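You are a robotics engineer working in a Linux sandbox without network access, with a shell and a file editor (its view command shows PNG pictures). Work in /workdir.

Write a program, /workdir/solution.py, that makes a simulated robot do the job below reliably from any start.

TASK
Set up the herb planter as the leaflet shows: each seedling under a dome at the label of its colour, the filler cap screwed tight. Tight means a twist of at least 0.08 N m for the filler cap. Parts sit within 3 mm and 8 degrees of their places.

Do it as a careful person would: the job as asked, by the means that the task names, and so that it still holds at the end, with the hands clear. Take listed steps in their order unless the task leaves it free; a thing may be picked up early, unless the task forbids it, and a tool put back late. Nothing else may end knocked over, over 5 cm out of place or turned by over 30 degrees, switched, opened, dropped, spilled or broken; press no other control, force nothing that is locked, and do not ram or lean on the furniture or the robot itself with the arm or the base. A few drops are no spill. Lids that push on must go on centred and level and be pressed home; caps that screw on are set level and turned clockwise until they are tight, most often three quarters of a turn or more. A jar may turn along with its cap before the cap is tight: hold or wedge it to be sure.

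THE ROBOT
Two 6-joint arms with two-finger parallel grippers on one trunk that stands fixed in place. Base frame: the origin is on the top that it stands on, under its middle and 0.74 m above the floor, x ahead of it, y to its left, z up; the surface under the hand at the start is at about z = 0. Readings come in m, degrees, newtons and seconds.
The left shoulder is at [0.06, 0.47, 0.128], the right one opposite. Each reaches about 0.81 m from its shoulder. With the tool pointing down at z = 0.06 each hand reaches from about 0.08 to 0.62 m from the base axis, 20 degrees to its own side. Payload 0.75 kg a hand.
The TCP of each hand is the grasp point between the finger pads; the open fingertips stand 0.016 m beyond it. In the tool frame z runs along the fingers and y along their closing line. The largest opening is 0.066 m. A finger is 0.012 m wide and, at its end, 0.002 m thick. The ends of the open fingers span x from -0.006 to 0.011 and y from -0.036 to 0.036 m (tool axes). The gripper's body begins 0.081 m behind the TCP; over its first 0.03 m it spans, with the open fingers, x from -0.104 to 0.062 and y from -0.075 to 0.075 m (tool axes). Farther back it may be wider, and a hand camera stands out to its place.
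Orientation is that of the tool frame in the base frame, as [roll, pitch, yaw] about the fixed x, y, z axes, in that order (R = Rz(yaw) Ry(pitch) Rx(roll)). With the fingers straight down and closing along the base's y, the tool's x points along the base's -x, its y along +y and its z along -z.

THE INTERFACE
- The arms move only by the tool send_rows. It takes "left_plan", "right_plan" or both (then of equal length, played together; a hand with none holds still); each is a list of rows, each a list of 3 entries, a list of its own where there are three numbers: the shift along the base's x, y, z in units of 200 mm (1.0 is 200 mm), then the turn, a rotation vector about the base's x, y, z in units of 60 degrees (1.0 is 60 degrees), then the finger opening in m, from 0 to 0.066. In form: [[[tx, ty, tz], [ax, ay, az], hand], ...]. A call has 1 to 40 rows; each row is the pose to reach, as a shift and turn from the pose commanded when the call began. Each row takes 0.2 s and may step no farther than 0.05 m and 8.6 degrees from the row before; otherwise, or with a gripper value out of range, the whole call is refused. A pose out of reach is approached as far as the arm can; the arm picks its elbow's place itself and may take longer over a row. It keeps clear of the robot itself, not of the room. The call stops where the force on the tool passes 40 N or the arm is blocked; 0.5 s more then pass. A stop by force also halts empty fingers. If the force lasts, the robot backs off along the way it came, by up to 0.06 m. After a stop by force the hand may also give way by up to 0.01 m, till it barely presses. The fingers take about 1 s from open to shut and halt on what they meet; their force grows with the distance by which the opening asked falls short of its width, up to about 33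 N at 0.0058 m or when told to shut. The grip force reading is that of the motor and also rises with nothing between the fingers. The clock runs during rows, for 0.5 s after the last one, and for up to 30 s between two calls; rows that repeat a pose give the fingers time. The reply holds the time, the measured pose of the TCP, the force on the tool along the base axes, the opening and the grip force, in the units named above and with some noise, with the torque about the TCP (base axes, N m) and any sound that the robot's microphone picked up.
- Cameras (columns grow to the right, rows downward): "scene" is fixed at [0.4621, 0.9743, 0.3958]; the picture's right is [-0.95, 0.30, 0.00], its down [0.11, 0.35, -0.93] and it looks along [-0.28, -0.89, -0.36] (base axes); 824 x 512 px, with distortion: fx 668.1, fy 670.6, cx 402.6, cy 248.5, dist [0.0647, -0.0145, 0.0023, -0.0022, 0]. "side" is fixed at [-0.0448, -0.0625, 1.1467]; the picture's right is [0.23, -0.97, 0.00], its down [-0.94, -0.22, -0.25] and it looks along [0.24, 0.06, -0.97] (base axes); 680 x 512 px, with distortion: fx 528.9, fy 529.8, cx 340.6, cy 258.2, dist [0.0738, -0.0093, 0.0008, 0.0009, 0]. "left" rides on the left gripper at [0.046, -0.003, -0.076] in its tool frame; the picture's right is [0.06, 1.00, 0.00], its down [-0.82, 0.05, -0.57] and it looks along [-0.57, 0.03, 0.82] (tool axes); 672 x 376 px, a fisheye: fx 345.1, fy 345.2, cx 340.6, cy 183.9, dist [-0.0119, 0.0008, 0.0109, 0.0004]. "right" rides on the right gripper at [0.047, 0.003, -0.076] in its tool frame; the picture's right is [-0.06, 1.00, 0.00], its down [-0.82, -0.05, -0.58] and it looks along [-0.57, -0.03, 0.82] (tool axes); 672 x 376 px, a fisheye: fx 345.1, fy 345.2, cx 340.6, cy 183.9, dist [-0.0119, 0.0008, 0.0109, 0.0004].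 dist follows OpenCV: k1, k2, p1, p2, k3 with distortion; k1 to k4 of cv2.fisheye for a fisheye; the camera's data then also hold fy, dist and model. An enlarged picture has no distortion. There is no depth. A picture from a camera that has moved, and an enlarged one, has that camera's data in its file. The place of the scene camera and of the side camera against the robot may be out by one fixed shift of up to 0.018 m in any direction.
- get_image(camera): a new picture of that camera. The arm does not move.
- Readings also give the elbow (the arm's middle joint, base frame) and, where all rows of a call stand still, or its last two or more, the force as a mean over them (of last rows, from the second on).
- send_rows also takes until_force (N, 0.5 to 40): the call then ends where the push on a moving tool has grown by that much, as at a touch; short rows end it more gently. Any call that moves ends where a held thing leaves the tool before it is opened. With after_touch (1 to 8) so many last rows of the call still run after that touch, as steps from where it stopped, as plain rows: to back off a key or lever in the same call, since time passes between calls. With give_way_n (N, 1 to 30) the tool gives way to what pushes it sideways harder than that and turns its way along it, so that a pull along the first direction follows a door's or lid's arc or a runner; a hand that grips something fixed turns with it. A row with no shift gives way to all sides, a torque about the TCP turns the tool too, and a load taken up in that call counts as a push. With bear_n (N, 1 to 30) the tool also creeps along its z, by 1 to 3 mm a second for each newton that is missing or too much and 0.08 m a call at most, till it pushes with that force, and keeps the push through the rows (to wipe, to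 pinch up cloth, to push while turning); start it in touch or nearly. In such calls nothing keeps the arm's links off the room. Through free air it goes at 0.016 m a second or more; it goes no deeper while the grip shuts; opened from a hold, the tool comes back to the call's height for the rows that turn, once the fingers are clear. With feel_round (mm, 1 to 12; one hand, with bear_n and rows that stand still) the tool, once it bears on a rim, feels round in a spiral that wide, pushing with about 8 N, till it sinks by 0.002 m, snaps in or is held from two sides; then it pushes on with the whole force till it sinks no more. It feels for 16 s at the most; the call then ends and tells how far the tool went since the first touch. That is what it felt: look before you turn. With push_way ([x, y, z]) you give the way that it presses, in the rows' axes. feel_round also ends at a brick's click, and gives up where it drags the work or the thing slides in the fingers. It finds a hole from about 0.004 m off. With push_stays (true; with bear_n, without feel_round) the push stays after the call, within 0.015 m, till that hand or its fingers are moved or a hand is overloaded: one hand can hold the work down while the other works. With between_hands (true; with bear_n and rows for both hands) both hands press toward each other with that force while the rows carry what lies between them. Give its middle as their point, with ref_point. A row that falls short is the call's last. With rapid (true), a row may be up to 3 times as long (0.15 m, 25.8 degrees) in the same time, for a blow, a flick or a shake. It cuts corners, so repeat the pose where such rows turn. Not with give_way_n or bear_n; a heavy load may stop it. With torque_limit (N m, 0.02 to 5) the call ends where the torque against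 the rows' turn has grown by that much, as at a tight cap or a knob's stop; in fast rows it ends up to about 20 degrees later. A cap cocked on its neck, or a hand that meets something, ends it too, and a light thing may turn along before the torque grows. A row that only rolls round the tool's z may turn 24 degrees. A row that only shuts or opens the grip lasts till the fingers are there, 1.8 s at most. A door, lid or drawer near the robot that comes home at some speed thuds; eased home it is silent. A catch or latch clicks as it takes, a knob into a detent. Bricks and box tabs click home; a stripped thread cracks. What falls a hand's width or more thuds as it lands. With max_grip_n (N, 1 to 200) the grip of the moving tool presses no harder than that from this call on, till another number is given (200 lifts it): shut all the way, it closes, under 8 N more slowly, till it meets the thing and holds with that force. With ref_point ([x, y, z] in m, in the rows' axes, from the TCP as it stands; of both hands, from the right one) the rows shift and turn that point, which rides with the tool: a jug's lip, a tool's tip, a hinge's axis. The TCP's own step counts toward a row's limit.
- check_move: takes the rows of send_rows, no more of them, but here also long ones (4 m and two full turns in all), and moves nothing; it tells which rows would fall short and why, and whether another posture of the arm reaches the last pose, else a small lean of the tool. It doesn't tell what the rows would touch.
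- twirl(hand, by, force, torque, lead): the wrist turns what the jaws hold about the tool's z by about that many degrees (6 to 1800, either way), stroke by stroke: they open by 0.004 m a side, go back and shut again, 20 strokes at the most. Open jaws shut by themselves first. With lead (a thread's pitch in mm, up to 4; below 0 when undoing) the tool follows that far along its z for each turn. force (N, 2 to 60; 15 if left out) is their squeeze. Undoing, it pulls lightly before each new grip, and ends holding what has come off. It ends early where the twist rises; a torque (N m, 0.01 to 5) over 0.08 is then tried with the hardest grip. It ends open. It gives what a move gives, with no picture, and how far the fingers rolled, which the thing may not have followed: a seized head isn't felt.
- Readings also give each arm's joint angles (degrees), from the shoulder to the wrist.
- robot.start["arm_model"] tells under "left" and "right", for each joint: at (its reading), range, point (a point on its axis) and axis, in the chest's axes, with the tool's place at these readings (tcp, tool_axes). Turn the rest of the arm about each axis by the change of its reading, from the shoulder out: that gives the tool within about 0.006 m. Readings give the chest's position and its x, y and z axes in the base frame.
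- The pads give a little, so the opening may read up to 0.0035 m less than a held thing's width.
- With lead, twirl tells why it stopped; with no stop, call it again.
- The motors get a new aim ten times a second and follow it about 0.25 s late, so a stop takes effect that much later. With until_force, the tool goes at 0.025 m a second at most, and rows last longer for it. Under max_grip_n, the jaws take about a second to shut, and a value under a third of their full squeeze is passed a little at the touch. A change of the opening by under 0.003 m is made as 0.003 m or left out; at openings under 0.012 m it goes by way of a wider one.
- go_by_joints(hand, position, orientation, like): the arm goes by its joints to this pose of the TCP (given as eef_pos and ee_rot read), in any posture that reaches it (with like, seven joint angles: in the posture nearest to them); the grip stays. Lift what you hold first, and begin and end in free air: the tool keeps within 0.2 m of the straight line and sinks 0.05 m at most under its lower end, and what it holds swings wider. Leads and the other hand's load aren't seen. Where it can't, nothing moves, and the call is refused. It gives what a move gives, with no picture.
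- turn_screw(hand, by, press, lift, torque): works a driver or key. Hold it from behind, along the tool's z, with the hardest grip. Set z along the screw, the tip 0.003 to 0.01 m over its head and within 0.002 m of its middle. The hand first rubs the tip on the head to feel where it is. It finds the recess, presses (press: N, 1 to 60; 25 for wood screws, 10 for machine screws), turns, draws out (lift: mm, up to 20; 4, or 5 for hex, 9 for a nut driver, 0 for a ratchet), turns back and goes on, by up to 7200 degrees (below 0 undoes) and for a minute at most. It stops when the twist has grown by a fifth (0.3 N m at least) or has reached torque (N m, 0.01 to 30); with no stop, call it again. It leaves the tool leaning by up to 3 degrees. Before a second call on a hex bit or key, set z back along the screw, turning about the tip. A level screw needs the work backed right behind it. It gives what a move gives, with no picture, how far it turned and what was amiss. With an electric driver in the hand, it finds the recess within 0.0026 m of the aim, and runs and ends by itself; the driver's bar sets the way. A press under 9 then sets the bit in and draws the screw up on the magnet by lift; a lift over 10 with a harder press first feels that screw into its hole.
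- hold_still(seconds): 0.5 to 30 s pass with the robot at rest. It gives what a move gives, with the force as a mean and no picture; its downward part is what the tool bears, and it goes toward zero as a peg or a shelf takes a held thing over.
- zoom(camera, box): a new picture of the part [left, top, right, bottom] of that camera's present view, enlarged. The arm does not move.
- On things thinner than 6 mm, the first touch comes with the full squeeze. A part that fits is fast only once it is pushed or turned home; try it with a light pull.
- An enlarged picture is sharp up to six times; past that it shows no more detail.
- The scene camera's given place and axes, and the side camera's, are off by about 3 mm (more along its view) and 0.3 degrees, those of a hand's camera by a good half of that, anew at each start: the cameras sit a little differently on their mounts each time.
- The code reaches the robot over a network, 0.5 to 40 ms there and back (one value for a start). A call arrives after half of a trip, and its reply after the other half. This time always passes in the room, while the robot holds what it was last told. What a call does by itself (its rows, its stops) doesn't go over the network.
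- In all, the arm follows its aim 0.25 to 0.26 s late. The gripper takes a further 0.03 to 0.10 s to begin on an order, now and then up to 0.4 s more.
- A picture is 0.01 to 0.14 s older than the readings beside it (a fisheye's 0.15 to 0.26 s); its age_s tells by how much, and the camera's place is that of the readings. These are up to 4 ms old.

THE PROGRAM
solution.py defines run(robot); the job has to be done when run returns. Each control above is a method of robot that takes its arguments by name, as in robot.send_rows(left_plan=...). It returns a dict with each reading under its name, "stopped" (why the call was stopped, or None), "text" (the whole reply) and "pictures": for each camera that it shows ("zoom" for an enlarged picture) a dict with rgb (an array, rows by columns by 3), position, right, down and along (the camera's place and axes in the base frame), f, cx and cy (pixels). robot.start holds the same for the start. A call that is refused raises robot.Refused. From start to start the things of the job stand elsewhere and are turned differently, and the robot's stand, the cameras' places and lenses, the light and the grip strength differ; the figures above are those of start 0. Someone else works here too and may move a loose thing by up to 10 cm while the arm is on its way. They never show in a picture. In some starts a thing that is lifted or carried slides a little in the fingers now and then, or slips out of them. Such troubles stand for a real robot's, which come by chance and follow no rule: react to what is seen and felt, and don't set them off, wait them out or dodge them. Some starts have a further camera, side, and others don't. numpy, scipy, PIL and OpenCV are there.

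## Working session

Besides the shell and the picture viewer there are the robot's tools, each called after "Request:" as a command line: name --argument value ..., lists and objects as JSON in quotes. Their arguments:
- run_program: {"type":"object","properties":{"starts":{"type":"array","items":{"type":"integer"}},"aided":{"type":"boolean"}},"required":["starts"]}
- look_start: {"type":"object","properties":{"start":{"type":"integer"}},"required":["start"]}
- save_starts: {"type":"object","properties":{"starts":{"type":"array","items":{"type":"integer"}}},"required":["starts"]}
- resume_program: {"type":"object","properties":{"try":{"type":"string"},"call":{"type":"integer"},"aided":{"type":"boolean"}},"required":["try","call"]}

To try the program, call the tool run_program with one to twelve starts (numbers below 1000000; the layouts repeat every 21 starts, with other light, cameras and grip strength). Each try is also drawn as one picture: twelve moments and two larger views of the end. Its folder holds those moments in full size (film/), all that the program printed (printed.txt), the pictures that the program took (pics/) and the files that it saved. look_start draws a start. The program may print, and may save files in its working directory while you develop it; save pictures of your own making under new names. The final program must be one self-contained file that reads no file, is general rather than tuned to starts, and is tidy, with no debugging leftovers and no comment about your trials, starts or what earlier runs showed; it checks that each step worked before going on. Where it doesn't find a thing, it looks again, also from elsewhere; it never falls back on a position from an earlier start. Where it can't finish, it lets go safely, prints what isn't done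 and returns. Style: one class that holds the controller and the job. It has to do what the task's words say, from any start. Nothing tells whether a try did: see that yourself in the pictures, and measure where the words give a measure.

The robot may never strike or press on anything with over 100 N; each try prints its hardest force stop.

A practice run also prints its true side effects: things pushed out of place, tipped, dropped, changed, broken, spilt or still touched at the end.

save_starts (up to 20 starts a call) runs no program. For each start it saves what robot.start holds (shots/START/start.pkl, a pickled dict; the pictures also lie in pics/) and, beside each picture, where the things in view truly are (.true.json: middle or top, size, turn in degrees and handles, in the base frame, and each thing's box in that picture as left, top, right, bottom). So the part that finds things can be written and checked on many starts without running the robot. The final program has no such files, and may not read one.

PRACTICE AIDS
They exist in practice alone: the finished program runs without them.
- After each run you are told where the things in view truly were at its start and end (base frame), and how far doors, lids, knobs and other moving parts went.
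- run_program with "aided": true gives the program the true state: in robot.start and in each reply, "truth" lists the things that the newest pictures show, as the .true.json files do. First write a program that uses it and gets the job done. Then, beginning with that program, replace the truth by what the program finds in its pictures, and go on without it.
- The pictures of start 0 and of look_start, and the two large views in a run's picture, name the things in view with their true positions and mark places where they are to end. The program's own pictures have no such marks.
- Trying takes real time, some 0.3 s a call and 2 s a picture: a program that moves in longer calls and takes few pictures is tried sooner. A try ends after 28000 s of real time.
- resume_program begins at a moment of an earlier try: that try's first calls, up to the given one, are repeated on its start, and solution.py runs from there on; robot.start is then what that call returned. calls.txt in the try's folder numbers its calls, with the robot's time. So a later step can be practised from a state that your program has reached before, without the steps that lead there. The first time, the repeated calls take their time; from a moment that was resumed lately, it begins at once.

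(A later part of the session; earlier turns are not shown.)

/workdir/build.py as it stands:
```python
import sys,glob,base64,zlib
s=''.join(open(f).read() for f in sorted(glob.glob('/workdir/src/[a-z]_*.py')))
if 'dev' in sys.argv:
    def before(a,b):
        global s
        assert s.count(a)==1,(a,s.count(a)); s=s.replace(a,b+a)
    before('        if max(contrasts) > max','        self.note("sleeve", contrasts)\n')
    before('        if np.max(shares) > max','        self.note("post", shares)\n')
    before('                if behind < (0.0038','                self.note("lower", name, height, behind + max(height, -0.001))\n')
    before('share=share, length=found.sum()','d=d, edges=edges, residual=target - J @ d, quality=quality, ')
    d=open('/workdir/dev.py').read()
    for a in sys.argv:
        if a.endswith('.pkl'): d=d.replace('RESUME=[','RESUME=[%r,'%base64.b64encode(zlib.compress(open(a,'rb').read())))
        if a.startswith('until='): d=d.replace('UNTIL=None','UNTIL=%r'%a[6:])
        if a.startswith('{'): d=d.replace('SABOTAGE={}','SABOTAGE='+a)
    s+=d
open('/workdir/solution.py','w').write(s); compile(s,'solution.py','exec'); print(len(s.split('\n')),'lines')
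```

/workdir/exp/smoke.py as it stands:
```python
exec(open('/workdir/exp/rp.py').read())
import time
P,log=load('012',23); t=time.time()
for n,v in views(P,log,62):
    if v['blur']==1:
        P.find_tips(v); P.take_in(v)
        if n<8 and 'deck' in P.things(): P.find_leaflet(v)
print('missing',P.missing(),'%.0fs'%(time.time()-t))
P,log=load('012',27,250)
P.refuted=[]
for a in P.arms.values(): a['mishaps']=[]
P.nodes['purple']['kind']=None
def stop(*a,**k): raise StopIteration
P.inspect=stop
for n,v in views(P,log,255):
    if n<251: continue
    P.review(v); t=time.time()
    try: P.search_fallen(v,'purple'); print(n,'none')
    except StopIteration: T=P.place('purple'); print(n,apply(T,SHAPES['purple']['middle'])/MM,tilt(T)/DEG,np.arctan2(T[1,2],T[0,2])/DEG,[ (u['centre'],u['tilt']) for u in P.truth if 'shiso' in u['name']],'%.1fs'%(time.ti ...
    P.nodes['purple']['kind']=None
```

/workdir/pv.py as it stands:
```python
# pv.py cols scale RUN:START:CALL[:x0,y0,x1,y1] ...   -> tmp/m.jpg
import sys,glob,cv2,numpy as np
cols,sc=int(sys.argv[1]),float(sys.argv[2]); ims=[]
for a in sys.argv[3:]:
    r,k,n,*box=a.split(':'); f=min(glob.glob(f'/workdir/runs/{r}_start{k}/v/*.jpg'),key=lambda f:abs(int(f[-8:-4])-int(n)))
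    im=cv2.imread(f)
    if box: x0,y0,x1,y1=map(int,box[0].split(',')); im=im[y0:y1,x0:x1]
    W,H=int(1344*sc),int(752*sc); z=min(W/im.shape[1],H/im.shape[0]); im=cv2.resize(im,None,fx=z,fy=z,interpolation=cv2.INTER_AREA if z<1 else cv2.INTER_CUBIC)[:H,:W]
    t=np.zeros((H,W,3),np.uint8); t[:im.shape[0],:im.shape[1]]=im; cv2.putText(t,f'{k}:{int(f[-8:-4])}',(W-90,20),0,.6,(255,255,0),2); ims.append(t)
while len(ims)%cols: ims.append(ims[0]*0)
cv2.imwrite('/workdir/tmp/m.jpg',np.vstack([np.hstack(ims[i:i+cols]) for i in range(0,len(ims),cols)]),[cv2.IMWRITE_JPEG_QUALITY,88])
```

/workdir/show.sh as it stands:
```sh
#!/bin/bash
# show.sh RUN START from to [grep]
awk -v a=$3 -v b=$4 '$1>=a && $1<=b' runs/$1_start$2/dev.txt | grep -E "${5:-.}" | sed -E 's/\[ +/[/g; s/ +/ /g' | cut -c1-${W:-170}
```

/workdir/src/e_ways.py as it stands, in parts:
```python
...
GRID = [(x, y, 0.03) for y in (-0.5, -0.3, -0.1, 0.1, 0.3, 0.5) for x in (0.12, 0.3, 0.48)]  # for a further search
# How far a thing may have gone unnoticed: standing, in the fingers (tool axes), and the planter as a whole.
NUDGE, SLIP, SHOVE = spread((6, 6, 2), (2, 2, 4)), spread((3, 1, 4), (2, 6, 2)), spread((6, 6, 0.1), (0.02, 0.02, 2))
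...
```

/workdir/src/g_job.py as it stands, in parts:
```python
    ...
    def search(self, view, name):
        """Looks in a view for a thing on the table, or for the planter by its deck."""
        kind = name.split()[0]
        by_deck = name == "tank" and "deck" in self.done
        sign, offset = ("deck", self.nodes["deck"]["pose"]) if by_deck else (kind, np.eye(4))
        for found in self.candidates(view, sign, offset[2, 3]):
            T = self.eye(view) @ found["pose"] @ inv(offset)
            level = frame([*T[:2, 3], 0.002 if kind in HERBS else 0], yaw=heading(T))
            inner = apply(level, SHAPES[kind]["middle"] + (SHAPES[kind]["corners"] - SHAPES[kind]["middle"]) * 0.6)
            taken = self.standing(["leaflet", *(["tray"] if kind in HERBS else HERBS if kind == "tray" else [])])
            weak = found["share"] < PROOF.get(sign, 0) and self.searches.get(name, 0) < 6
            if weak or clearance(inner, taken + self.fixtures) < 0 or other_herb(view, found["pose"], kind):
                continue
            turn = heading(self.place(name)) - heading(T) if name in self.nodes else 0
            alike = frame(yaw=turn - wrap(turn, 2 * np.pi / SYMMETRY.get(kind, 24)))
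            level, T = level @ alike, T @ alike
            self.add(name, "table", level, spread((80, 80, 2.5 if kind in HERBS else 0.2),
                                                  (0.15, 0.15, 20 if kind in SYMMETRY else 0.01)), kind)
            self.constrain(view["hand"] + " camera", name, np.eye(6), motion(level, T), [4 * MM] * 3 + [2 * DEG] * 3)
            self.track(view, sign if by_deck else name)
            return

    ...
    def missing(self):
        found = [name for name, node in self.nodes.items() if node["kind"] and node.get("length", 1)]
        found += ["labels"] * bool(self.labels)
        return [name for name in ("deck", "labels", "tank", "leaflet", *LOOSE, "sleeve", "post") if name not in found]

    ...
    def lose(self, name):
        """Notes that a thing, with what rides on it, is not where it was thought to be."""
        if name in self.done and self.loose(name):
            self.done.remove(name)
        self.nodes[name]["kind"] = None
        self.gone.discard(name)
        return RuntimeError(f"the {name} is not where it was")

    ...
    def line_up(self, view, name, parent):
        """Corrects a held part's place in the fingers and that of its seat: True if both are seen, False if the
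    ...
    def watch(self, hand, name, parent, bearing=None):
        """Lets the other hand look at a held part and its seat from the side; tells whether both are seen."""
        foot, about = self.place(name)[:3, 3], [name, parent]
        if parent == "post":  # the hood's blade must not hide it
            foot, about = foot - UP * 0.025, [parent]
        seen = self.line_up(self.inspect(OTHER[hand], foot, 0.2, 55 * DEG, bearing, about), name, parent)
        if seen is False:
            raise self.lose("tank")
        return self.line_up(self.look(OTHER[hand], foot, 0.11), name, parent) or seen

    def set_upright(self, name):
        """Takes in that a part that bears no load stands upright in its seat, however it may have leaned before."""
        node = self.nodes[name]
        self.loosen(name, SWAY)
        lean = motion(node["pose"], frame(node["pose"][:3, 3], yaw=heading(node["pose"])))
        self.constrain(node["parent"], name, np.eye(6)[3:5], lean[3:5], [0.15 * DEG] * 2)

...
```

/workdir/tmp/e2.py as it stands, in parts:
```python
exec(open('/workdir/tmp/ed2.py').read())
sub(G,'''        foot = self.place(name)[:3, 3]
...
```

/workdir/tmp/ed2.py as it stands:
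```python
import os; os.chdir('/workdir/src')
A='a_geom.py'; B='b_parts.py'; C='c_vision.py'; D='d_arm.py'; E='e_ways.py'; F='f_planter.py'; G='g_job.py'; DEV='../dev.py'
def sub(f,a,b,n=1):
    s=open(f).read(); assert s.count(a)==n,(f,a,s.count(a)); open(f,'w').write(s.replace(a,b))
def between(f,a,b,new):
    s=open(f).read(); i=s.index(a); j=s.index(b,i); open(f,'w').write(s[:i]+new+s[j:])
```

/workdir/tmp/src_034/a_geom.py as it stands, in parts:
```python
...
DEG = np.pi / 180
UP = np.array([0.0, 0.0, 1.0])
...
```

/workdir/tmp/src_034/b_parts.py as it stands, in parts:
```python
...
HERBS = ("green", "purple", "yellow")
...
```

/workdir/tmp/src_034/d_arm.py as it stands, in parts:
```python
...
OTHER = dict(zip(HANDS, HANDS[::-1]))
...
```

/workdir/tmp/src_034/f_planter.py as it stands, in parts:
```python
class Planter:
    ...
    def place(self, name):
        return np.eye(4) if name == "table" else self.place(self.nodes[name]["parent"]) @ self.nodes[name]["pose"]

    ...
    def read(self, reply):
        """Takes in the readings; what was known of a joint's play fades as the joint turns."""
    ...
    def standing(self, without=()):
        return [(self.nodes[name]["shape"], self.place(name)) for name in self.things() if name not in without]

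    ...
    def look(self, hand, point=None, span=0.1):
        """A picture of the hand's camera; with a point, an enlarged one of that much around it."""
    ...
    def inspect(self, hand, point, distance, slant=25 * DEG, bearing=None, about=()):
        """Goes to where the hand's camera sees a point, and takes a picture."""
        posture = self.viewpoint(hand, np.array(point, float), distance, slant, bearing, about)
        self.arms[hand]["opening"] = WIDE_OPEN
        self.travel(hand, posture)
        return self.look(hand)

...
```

```bash
cd /workdir && W=150 ./show.sh 034 124 384 425 "look|dome|TROUBLE|FOUND|FALLEN|PLAN|grip|lower|OVER" | head -70; python3 pv.py 2 0.6 034:121:144 034:121:139 034:124:389 034:124:390
```

```text
 385 1042 1014 grip right 0.0660 width 66.0
 386 1042 1016 look right tcp [218.66 8.84 190.70]
 386 1042 1017 dome 1 True sh 0.97 len 103 shown 1.00 chi 0.9 d [0.37 0.61 -0.04] [0.38 -0.13 -0.00] 
 386 1042 1017 DONE dome 1 [0.47 0.94 -0.00] [0.15 0.03 0.11] None
 386 1042 1017 STATE before dome 2 386
 386 1042 1018 PLAN dome 2 right lean 7 w 14 z 64 cost 0.3 None
 390 1062 1034 look right tcp [578.87 -314.09 107.56]
 390 1062 1034 dome 2 False sh 0.40 len 23 shown 0.50 chi 14.5 d [7.16 -0.10 -1.14] [-0.01 0.16 0.00] 
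 390 1062 1034 TROUBLE the dome 2 is not where it was
 393 1075 1046 look right tcp [518.12 -315.29 236.19]
 393 1075 1046 dome 2 False sh 0.44 len 14 shown 0.54 chi 1.0 d [-4.09 15.43 -0.06] [-0.04 -0.01 0.00] 
 395 1079 1052 look right tcp [536.11 -365.33 245.53]
 395 1079 1052 dome 2 False sh 0.55 len 12 shown 0.41 chi 0.8 d [-5.21 21.27 0.02] [-0.00 -0.02 0.00] 
 397 1088 1061 look right tcp [565.41 -376.40 236.36]
 397 1088 1061 dome 2 False sh 0.57 len 10 shown 0.34 chi 1.0 d [2.30 29.59 0.04] [-0.01 0.05 0.00] 
 399 1094 1069 look right tcp [459.80 -243.54 287.44]
 399 1094 1069 FALLEN? dome 2
 401 1116 1106 look right tcp [522.14 -334.89 237.74]
 401 1116 1106 FALLEN? dome 2
 403 1144 1160 look right tcp [546.89 -437.28 291.20]
 403 1144 1160 dome 2 True sh 0.71 len 10 shown 0.36 chi 0.2 d [-4.86 20.07 0.07] [-0.01 -0.06 0.00] 
 403 1144 1161 PLAN dome 2 right lean 7 w 14 z 64 cost 0.4 None
 405 1150 1166 look right tcp [576.93 -295.43 109.87]
 405 1150 1167 dome 2 False sh 0.39 len 14 shown 0.28 chi 289.1 d [19.49 -10.55 0.74] [0.50 0.75 0.00] 
 405 1150 1167 TROUBLE the dome 2 is not where it was
 408 1160 1176 look right tcp [91.35 -55.56 284.72]
 408 1160 1176 FALLEN? dome 2
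 408 1160 1202 dome 2 True sh 0.88 len 28 shown 1.00 chi 0.3 d [2.24 -6.20 -5.31] [1.15 0.80 -0.01] 
 411 1187 1220 look right tcp [256.59 -334.52 233.75]
 411 1187 1220 dome 3 True sh 1.00 len 15 shown 0.30 chi 1.3 d [-0.63 -0.34 0.29] [-0.05 0.04 0.03] 
 412 1187 1222 look right zoom tcp [256.77 -334.25 233.59]
 412 1187 1223 dome 2 True sh 0.88 len 163 shown 1.00 chi 5.9 d [-6.18 6.30 8.41] [-3.68 2.15 0.00] 
 414 1196 1229 look right tcp [198.12 -463.75 254.85]
 415 1196 1233 look right zoom tcp [198.33 -463.65 254.98]
 415 1196 1233 dome 2 True sh 0.97 len 177 shown 1.00 chi 7.8 d [0.34 0.20 2.36] [-0.26 -0.35 -0.01] 
 415 1196 1233 FOUND fallen dome 2 [277.73 -437.98 0.04] 
 415 1196 1234 PLAN dome 2 right lean 0 w 14 z 64 cost 0.0 None
 417 1202 1239 look right tcp [281.72 -437.47 108.63]
 417 1202 1240 dome 2 True sh 0.95 len 99 shown 0.92 chi 5.9 d [1.37 -0.57 0.27] [-0.12 -0.25 0.09] 
 418 1204 1242 grip right 0.0340 width 34.0
 420 1205 1245 look right tcp [281.81 -437.70 90.63]
 420 1205 1246 dome 2 True sh 0.95 len 101 shown 0.81 chi 0.8 d [-0.37 -0.12 0.23] [-0.06 -0.02 0.00] 
 423 1211 1251 grip right 0.0000 width 12.4
```

View /workdir/tmp/m.jpg

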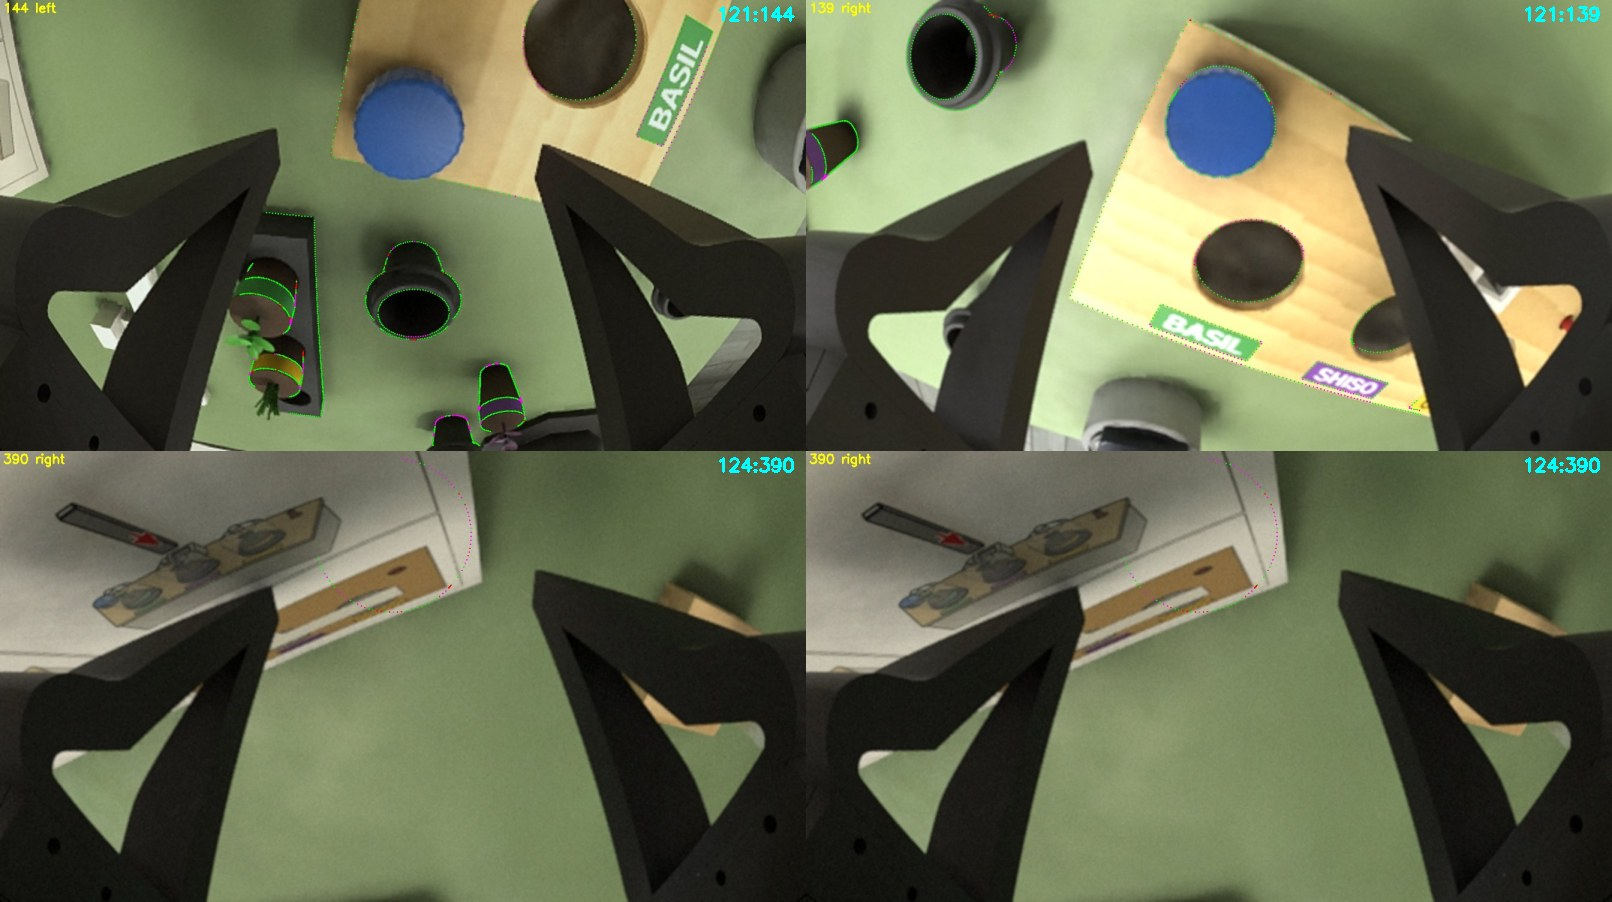

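```bash
cd /workdir && grep -nE "FOUND dome|= leaflet|= dome|MISSING" runs/034_start124/dev.txt | cut -c1-150 | head -20; grep -n -A6 '"leaflet"' src/b_parts.py | head -30; ls runs/034_start124; python3 - <<'E'
import re
t=open('/workdir/runs/034_start124/printed.txt').read(); print(t[-600:])
E
```

```text
96:  36   134   182 FOUND dome 1 [ 247.54 -329.68   -0.01] 
98:  36   134   183 FOUND dome 2 [ 584.53 -312.77   -0.01] 
105:  38   140   190 FOUND dome 3 [  76.94 -263.53   -0.02] 
119:  44   162   207   = leaflet table   [ 550.21 -116.23    0.00] yaw -86.4 
132:  44   162   207   = dome 1  table   [ 248.10 -329.75   -0.01] yaw 0.0 
133:  44   162   207   = dome 2  table   [ 585.16 -312.94   -0.01] yaw -0.0 
134:  44   162   207   = dome 3  table   [  77.04 -263.61   -0.02] yaw 0.0 
135:  44   162   207 MISSING ['cup 3', 'sleeve', 'post']
1235: 561  1556  1586   = leaflet table   [ 550.21 -116.23    0.00] yaw -86.4 
1248: 561  1556  1586   = dome 1  cup 1   [  0.75   0.87  38.72] yaw 0.1 
1249: 561  1556  1586   = dome 2  cup 2   [  0.53   0.93  38.88] yaw 0.0 
1250: 561  1556  1586   = dome 3  cup 3   [  0.36   0.06  38.87] yaw 0.1 
254:          "leaflet": leaflet_shape(), **{herb: seedling_shape(herb) for herb in HERBS}}
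255-FINGERS, TIPS = [finger_shape(1), finger_shape(-1)], tips_shape()
256-PALM = shape([block((-24, 32), (-75, 75), (-112, -81), "black"), block((32, 65), (-23, 23), (-150, -66), "black"),
257-              block((-104, -24), (-26, 26), (-150, -90), "black"), block((-38, 38), (-38, 38), (-225, -112), "black")],
258-             spacing=22)
259-LINK = shape([block((-20, 320), (-40, 40), (-35, 35), "black")], spacing=45)
260-ARM_BASE = shape([drum([(108, 0), (108, 10)], "black"), drum([(70, 10), (70, 80)], "black"),
calls.txt
dev.txt
film
film.png
log.pkl
pics
printed.txt
solution.py
state_0044.pkl
state_0090.pkl
state_0123.pkl
state_0205.pkl
state_0226.pkl
state_0250.pkl
state_0282.pkl
state_0304.pkl
state_0330.pkl
state_0358.pkl
state_0386.pkl
state_0438.pkl
state_0464.pkl
state_0499.pkl
v
the cup 3 is not where it was
the dome 2 is not where it was
The planter is set up.
calls 561 real 1586
```

```bash
cd /workdir && W=160 ./show.sh 034 124 36 44 | head -50; grep -n -A10 'def leaflet_shape' src/b_parts.py; python3 pv.py 1 1 034:124:36
```

```text
 36 134 180 look right tcp [166.46 -304.00 265.96]
 36 134 180 tank True sh 0.99 len 60 shown 0.42 chi 8.8 d [-2.04 0.02 -0.49] [-0.08 -0.43 0.10] 
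 36 134 181 cap True sh 0.99 len 18 shown 1.00 chi 1.2 d [-0.50 0.02 -0.90] [0.04 0.11 -0.03] 
 36 134 181 float True sh 0.97 len 37 shown 1.00 chi 0.0 d [0.38 0.11 0.11] [-0.01 0.01 0.00] 
 36 134 181 FOUND float [271.77 -258.72 0.00] 
 36 134 182 dome 1 True sh 0.97 len 53 shown 1.00 chi 0.2 d [-0.11 0.04 -0.26] [-0.07 -0.16 0.00] 
 36 134 182 FOUND dome 1 [247.54 -329.68 -0.01] 
 36 134 183 dome 2 True sh 0.74 len 17 shown 0.66 chi 0.8 d [-2.92 0.27 -0.32] [-0.07 0.03 -0.01] 
 36 134 183 FOUND dome 2 [584.53 -312.77 -0.01] 
 37 140 186 travel right miss [-0.14 -0.36 0.27 0.09 -0.10 -0.02] q [105.97 -26.41 108.30 -9.02 97.61 102.34]
 38 140 188 look right tcp [27.68 -261.92 265.83]
 38 140 188 tank True sh 0.86 len 32 shown 0.27 chi 1.1 d [-0.54 0.02 -1.03] [0.19 0.16 0.22] 
 38 140 189 float True sh 0.96 len 38 shown 1.00 chi 0.1 d [0.21 -0.08 -0.13] [-0.03 -0.06 -0.00] 
 38 140 189 dome 1 True sh 0.91 len 40 shown 1.00 chi 0.4 d [-0.11 0.34 -0.33] [0.02 -0.01 -0.00] 
 38 140 190 dome 3 True sh 0.95 len 51 shown 1.00 chi 1.1 d [-0.48 0.05 -0.85] [-0.08 -0.43 0.00] 
 38 140 190 FOUND dome 3 [76.94 -263.53 -0.02] 
 40 151 195 travel right miss [0.22 -0.02 0.57 -0.26 -0.02 0.19] q [11.97 3.22 78.71 -4.81 90.94 9.14]
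 41 151 197 look right tcp [449.54 -403.34 268.39]
 41 151 197 deck True sh 0.85 len 76 shown 0.29 chi 4.3 d [0.35 2.22 0.73] [0.20 0.03 0.10] 
 41 151 197 stand True sh 0.88 len 46 shown 0.72 chi 1.8 d [1.01 0.06 0.39] [-0.04 0.05 0.23] 
 41 151 198 cap True sh 0.98 len 24 shown 1.00 chi 0.4 d [-0.01 0.30 -0.23] [0.00 -0.02 -0.00] 
 41 151 198 dome 2 False sh 0.57 len 13 shown 0.49 chi 5.5 d [-3.41 2.64 0.05] [-0.02 -0.02 0.01] 
 42 157 201 travel right miss [-0.38 -0.16 -0.07 0.17 -0.23 -0.37] q [-21.85 -24.44 107.15 -2.38 91.16 -24.43]
 43 157 204 look right tcp [287.89 -561.84 265.08]
 43 157 204 stand True sh 0.74 len 26 shown 0.62 chi 3.6 d [-0.19 1.62 -1.28] [0.07 0.04 0.09] 
 43 157 205 float True sh 0.90 len 32 shown 0.81 chi 0.4 d [-0.10 0.48 0.29] [0.04 -0.08 -0.00] 
 44 162 207 travel right miss [0.05 0.64 -0.28 -0.04 0.06 0.01] q [9.83 -25.40 100.90 -4.13 102.31 7.06]
 44 162 207 left offsets [-1.11 0.04 -0.24 2.17 -1.65 0.49] base [-1.46 0.94 0.57] mount [-1.46 -0.93 -2.88]
 44 162 207 right offsets [-1.72 -0.23 0.18 4.20 1.77 1.06] base [4.12 -1.24 1.15] mount [0.84 0.99 0.26]
 44 162 207 = leaflet table [550.21 -116.23 0.00] yaw -86.4 
 44 162 207 = deck table [422.41 -78.52 -0.02] yaw -85.2 
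 44 162 207 = tank table [230.79 -71.29 0.09] yaw 93.8 
 44 162 207 = hood table [546.66 265.83 0.02] yaw -132.2 
 44 162 207 = tray table [362.01 223.59 -0.03] yaw 89.5 
 44 162 207 = yellow table [361.93 223.29 3.77] yaw 0.0 
 44 162 207 = cup 1 table [310.85 383.74 -0.01] yaw 0.0 
 44 162 207 = green table [264.52 140.91 0.25] yaw 0.0 
 44 162 207 = purple table [362.57 298.48 3.79] yaw -0.0 
 44 162 207 = cup 2 table [232.10 254.79 -0.03] yaw 0.0 
 44 162 207 = stand table [478.67 -452.92 -0.01] yaw 56.3 
 44 162 207 = cap table [478.46 -280.38 -0.03] yaw -0.0 
 44 162 207 = float table [272.33 -258.76 0.02] yaw 0.0 
 44 162 207 = dome 1 table [248.10 -329.75 -0.01] yaw 0.0 
 44 162 207 = dome 2 table [585.16 -312.94 -0.01] yaw -0.0 
 44 162 207 = dome 3 table [77.04 -263.61 -0.02] yaw 0.0 
 44 162 207 MISSING ['cup 3', 'sleeve', 'post']
 44 162 207 STATE before float 44
225:def leaflet_shape():
226-    corners = np.array([(-212, 0, 0), (212, 0, 0), (212, 170, 243), (-212, 170, 243)], float)
227-    front = np.cross(corners[1] - corners[0], corners[3] - corners[0])
228-    edges = [line(p, q, (front, "white", 50), (-front + np.cross(q - p, front) / 400, "white", 1), 4.0)
229-             for p, q in zip(corners[[3, 0, 1]], corners[:3])]
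230-    return shape([solid([*corners, (-212, 170, 0), (212, 170, 0)], "white")], edges, spacing=40)
231-
232-
233-def finger_shape(side):
234-    """One finger, its inner tip edge in the plane y = 0 of the tool."""
235-    sections = (((-2, 9), (0, 2), 17), ((-9, 14), (1, 11), -5), ((-19, 22), (3, 23), -34), ((-22, 32), (5, 33), -55),
```

View /workdir/tmp/m.jpg

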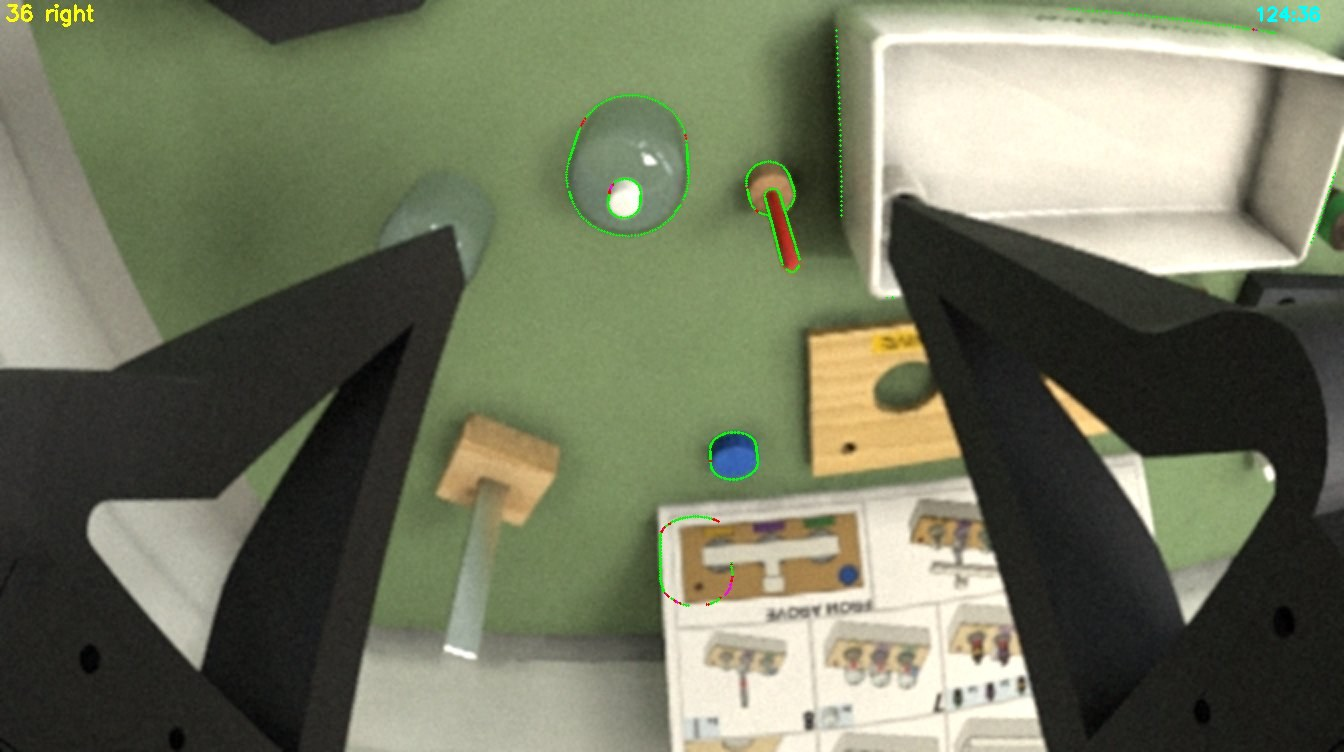

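```bash
cd /workdir && python3 - <<'E'
exec(open('/workdir/tmp/ed2.py').read())
sub(G,'''            taken = self.standing(["leaflet", *(["tray"] if kind in HERBS else HERBS if kind == "tray" else [])])
''','''            taken = self.standing([*self.missing(), *(["tray"] if kind in HERBS else HERBS if kind == "tray" else [])])
''')
between(G,'''        foot, about = self.place(name)[:3, 3], [name, parent]
''','''    def set_upright''','''        below, distance, span = WATCH.get(name, (0, 0.2, 0.11))
        point, about = self.place(name)[:3, 3] - UP * below, [parent] + [name] * (name != "hood")
        seen = self.line_up(self.inspect(OTHER[hand], point, distance, 55 * DEG, bearing, about), name, parent)
        if seen is False:
            raise self.lose("tank")
        return self.line_up(self.look(OTHER[hand], point, span), name, parent) or seen

''')
sub(E,'''# How far a thing may have gone unnoticed''','''# Wide parts hide their seats: how far under them the other hand looks, from how far, and how much it enlarges (m).
WATCH = {"deck": (0.05, 0.3, 0.3), "hood": (0.025, 0.2, 0.11)}
# How far a thing may have gone unnoticed''')
E
python3 build.py dev until=deck && python3 exp/smoke.py 2>&1 | tail -5 && python3 exp/dry.py 3 2>&1 | tail -5; for s in 104 118 123 127 129; do W=150 ./show.sh 034 $s 0 200 "doubt tank deck|OVER deck|WIGGLE deck" | tr '\n' ';' | sed 's/doubt tank deck//g' | cut -c1-400; echo; done
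```

```text
2312 lines
missing ['leaflet', 'sleeve', 'post'] 35s
251 [419.85 574.17  19.65] 81.70481095033843 100.25161353905493 [([0.417, 0.578, 0.019], 82)] 4.9s
253 [419.78 573.61  19.54] 81.46900660687561 100.54068623588762 [([0.417, 0.578, 0.019], 82)] 3.0s
255 [420.85 573.6   19.96] 82.76583945857709 99.83739055235034 [([0.417, 0.578, 0.019], 82)] 4.9s
calls 103 real 5
 126 394 452  0.74; 129 402 467  0.73; 132 412 481  0.90; 132 412 481  0.90; 134 416 484 OVER deck tank [-0.33 -0.50 25.67 0.07 0.05 -0.29] | ; 138 422 490 WIGGLE deck 0.9000; 139 427 496 WIGGLE deck 1.8000; 147 450 520  1.01; 151 463 539  1.01; 154 466 548  1.09; 157 470 558  1.17; 158 473 559 OVER deck tank [0.55 0.12 24.88 0.10 -0.10 -0.12] | ; 162 478 564 WIGGLE deck 0.9000;

 120 380 455  0.74; 124 394 473  0.76; 127 399 483  0.86; 130 403 490  0.96; 134 409 495 OVER deck tank [0.53 -1.06 26.30 -0.08 -0.18 -0.09] | ; 138 415 500 WIGGLE deck 0.9000;

 99 305 341  0.73; 103 315 357  0.77; 106 320 367  0.85; 106 320 367  0.85; 110 327 371 OVER deck tank [0.80 0.30 27.27 0.13 -0.12 -0.07] | ; 114 333 377 WIGGLE deck 0.9000;

 95 278 301  0.79; 99 294 320  0.75; 102 297 330  0.85; 105 300 340  0.95; 108 306 343 OVER deck tank [0.05 0.66 28.12 0.16 -0.34 -0.23] | ; 112 312 348 WIGGLE deck 0.9000;

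 88 261 296  0.76; 92 271 312  0.78; 95 276 322  0.91; 98 281 332  0.93; 102 288 336 OVER deck tank [0.74 0.89 26.58 -0.12 0.03 0.11] | ; 106 294 341 WIGGLE deck 0.9000;
```

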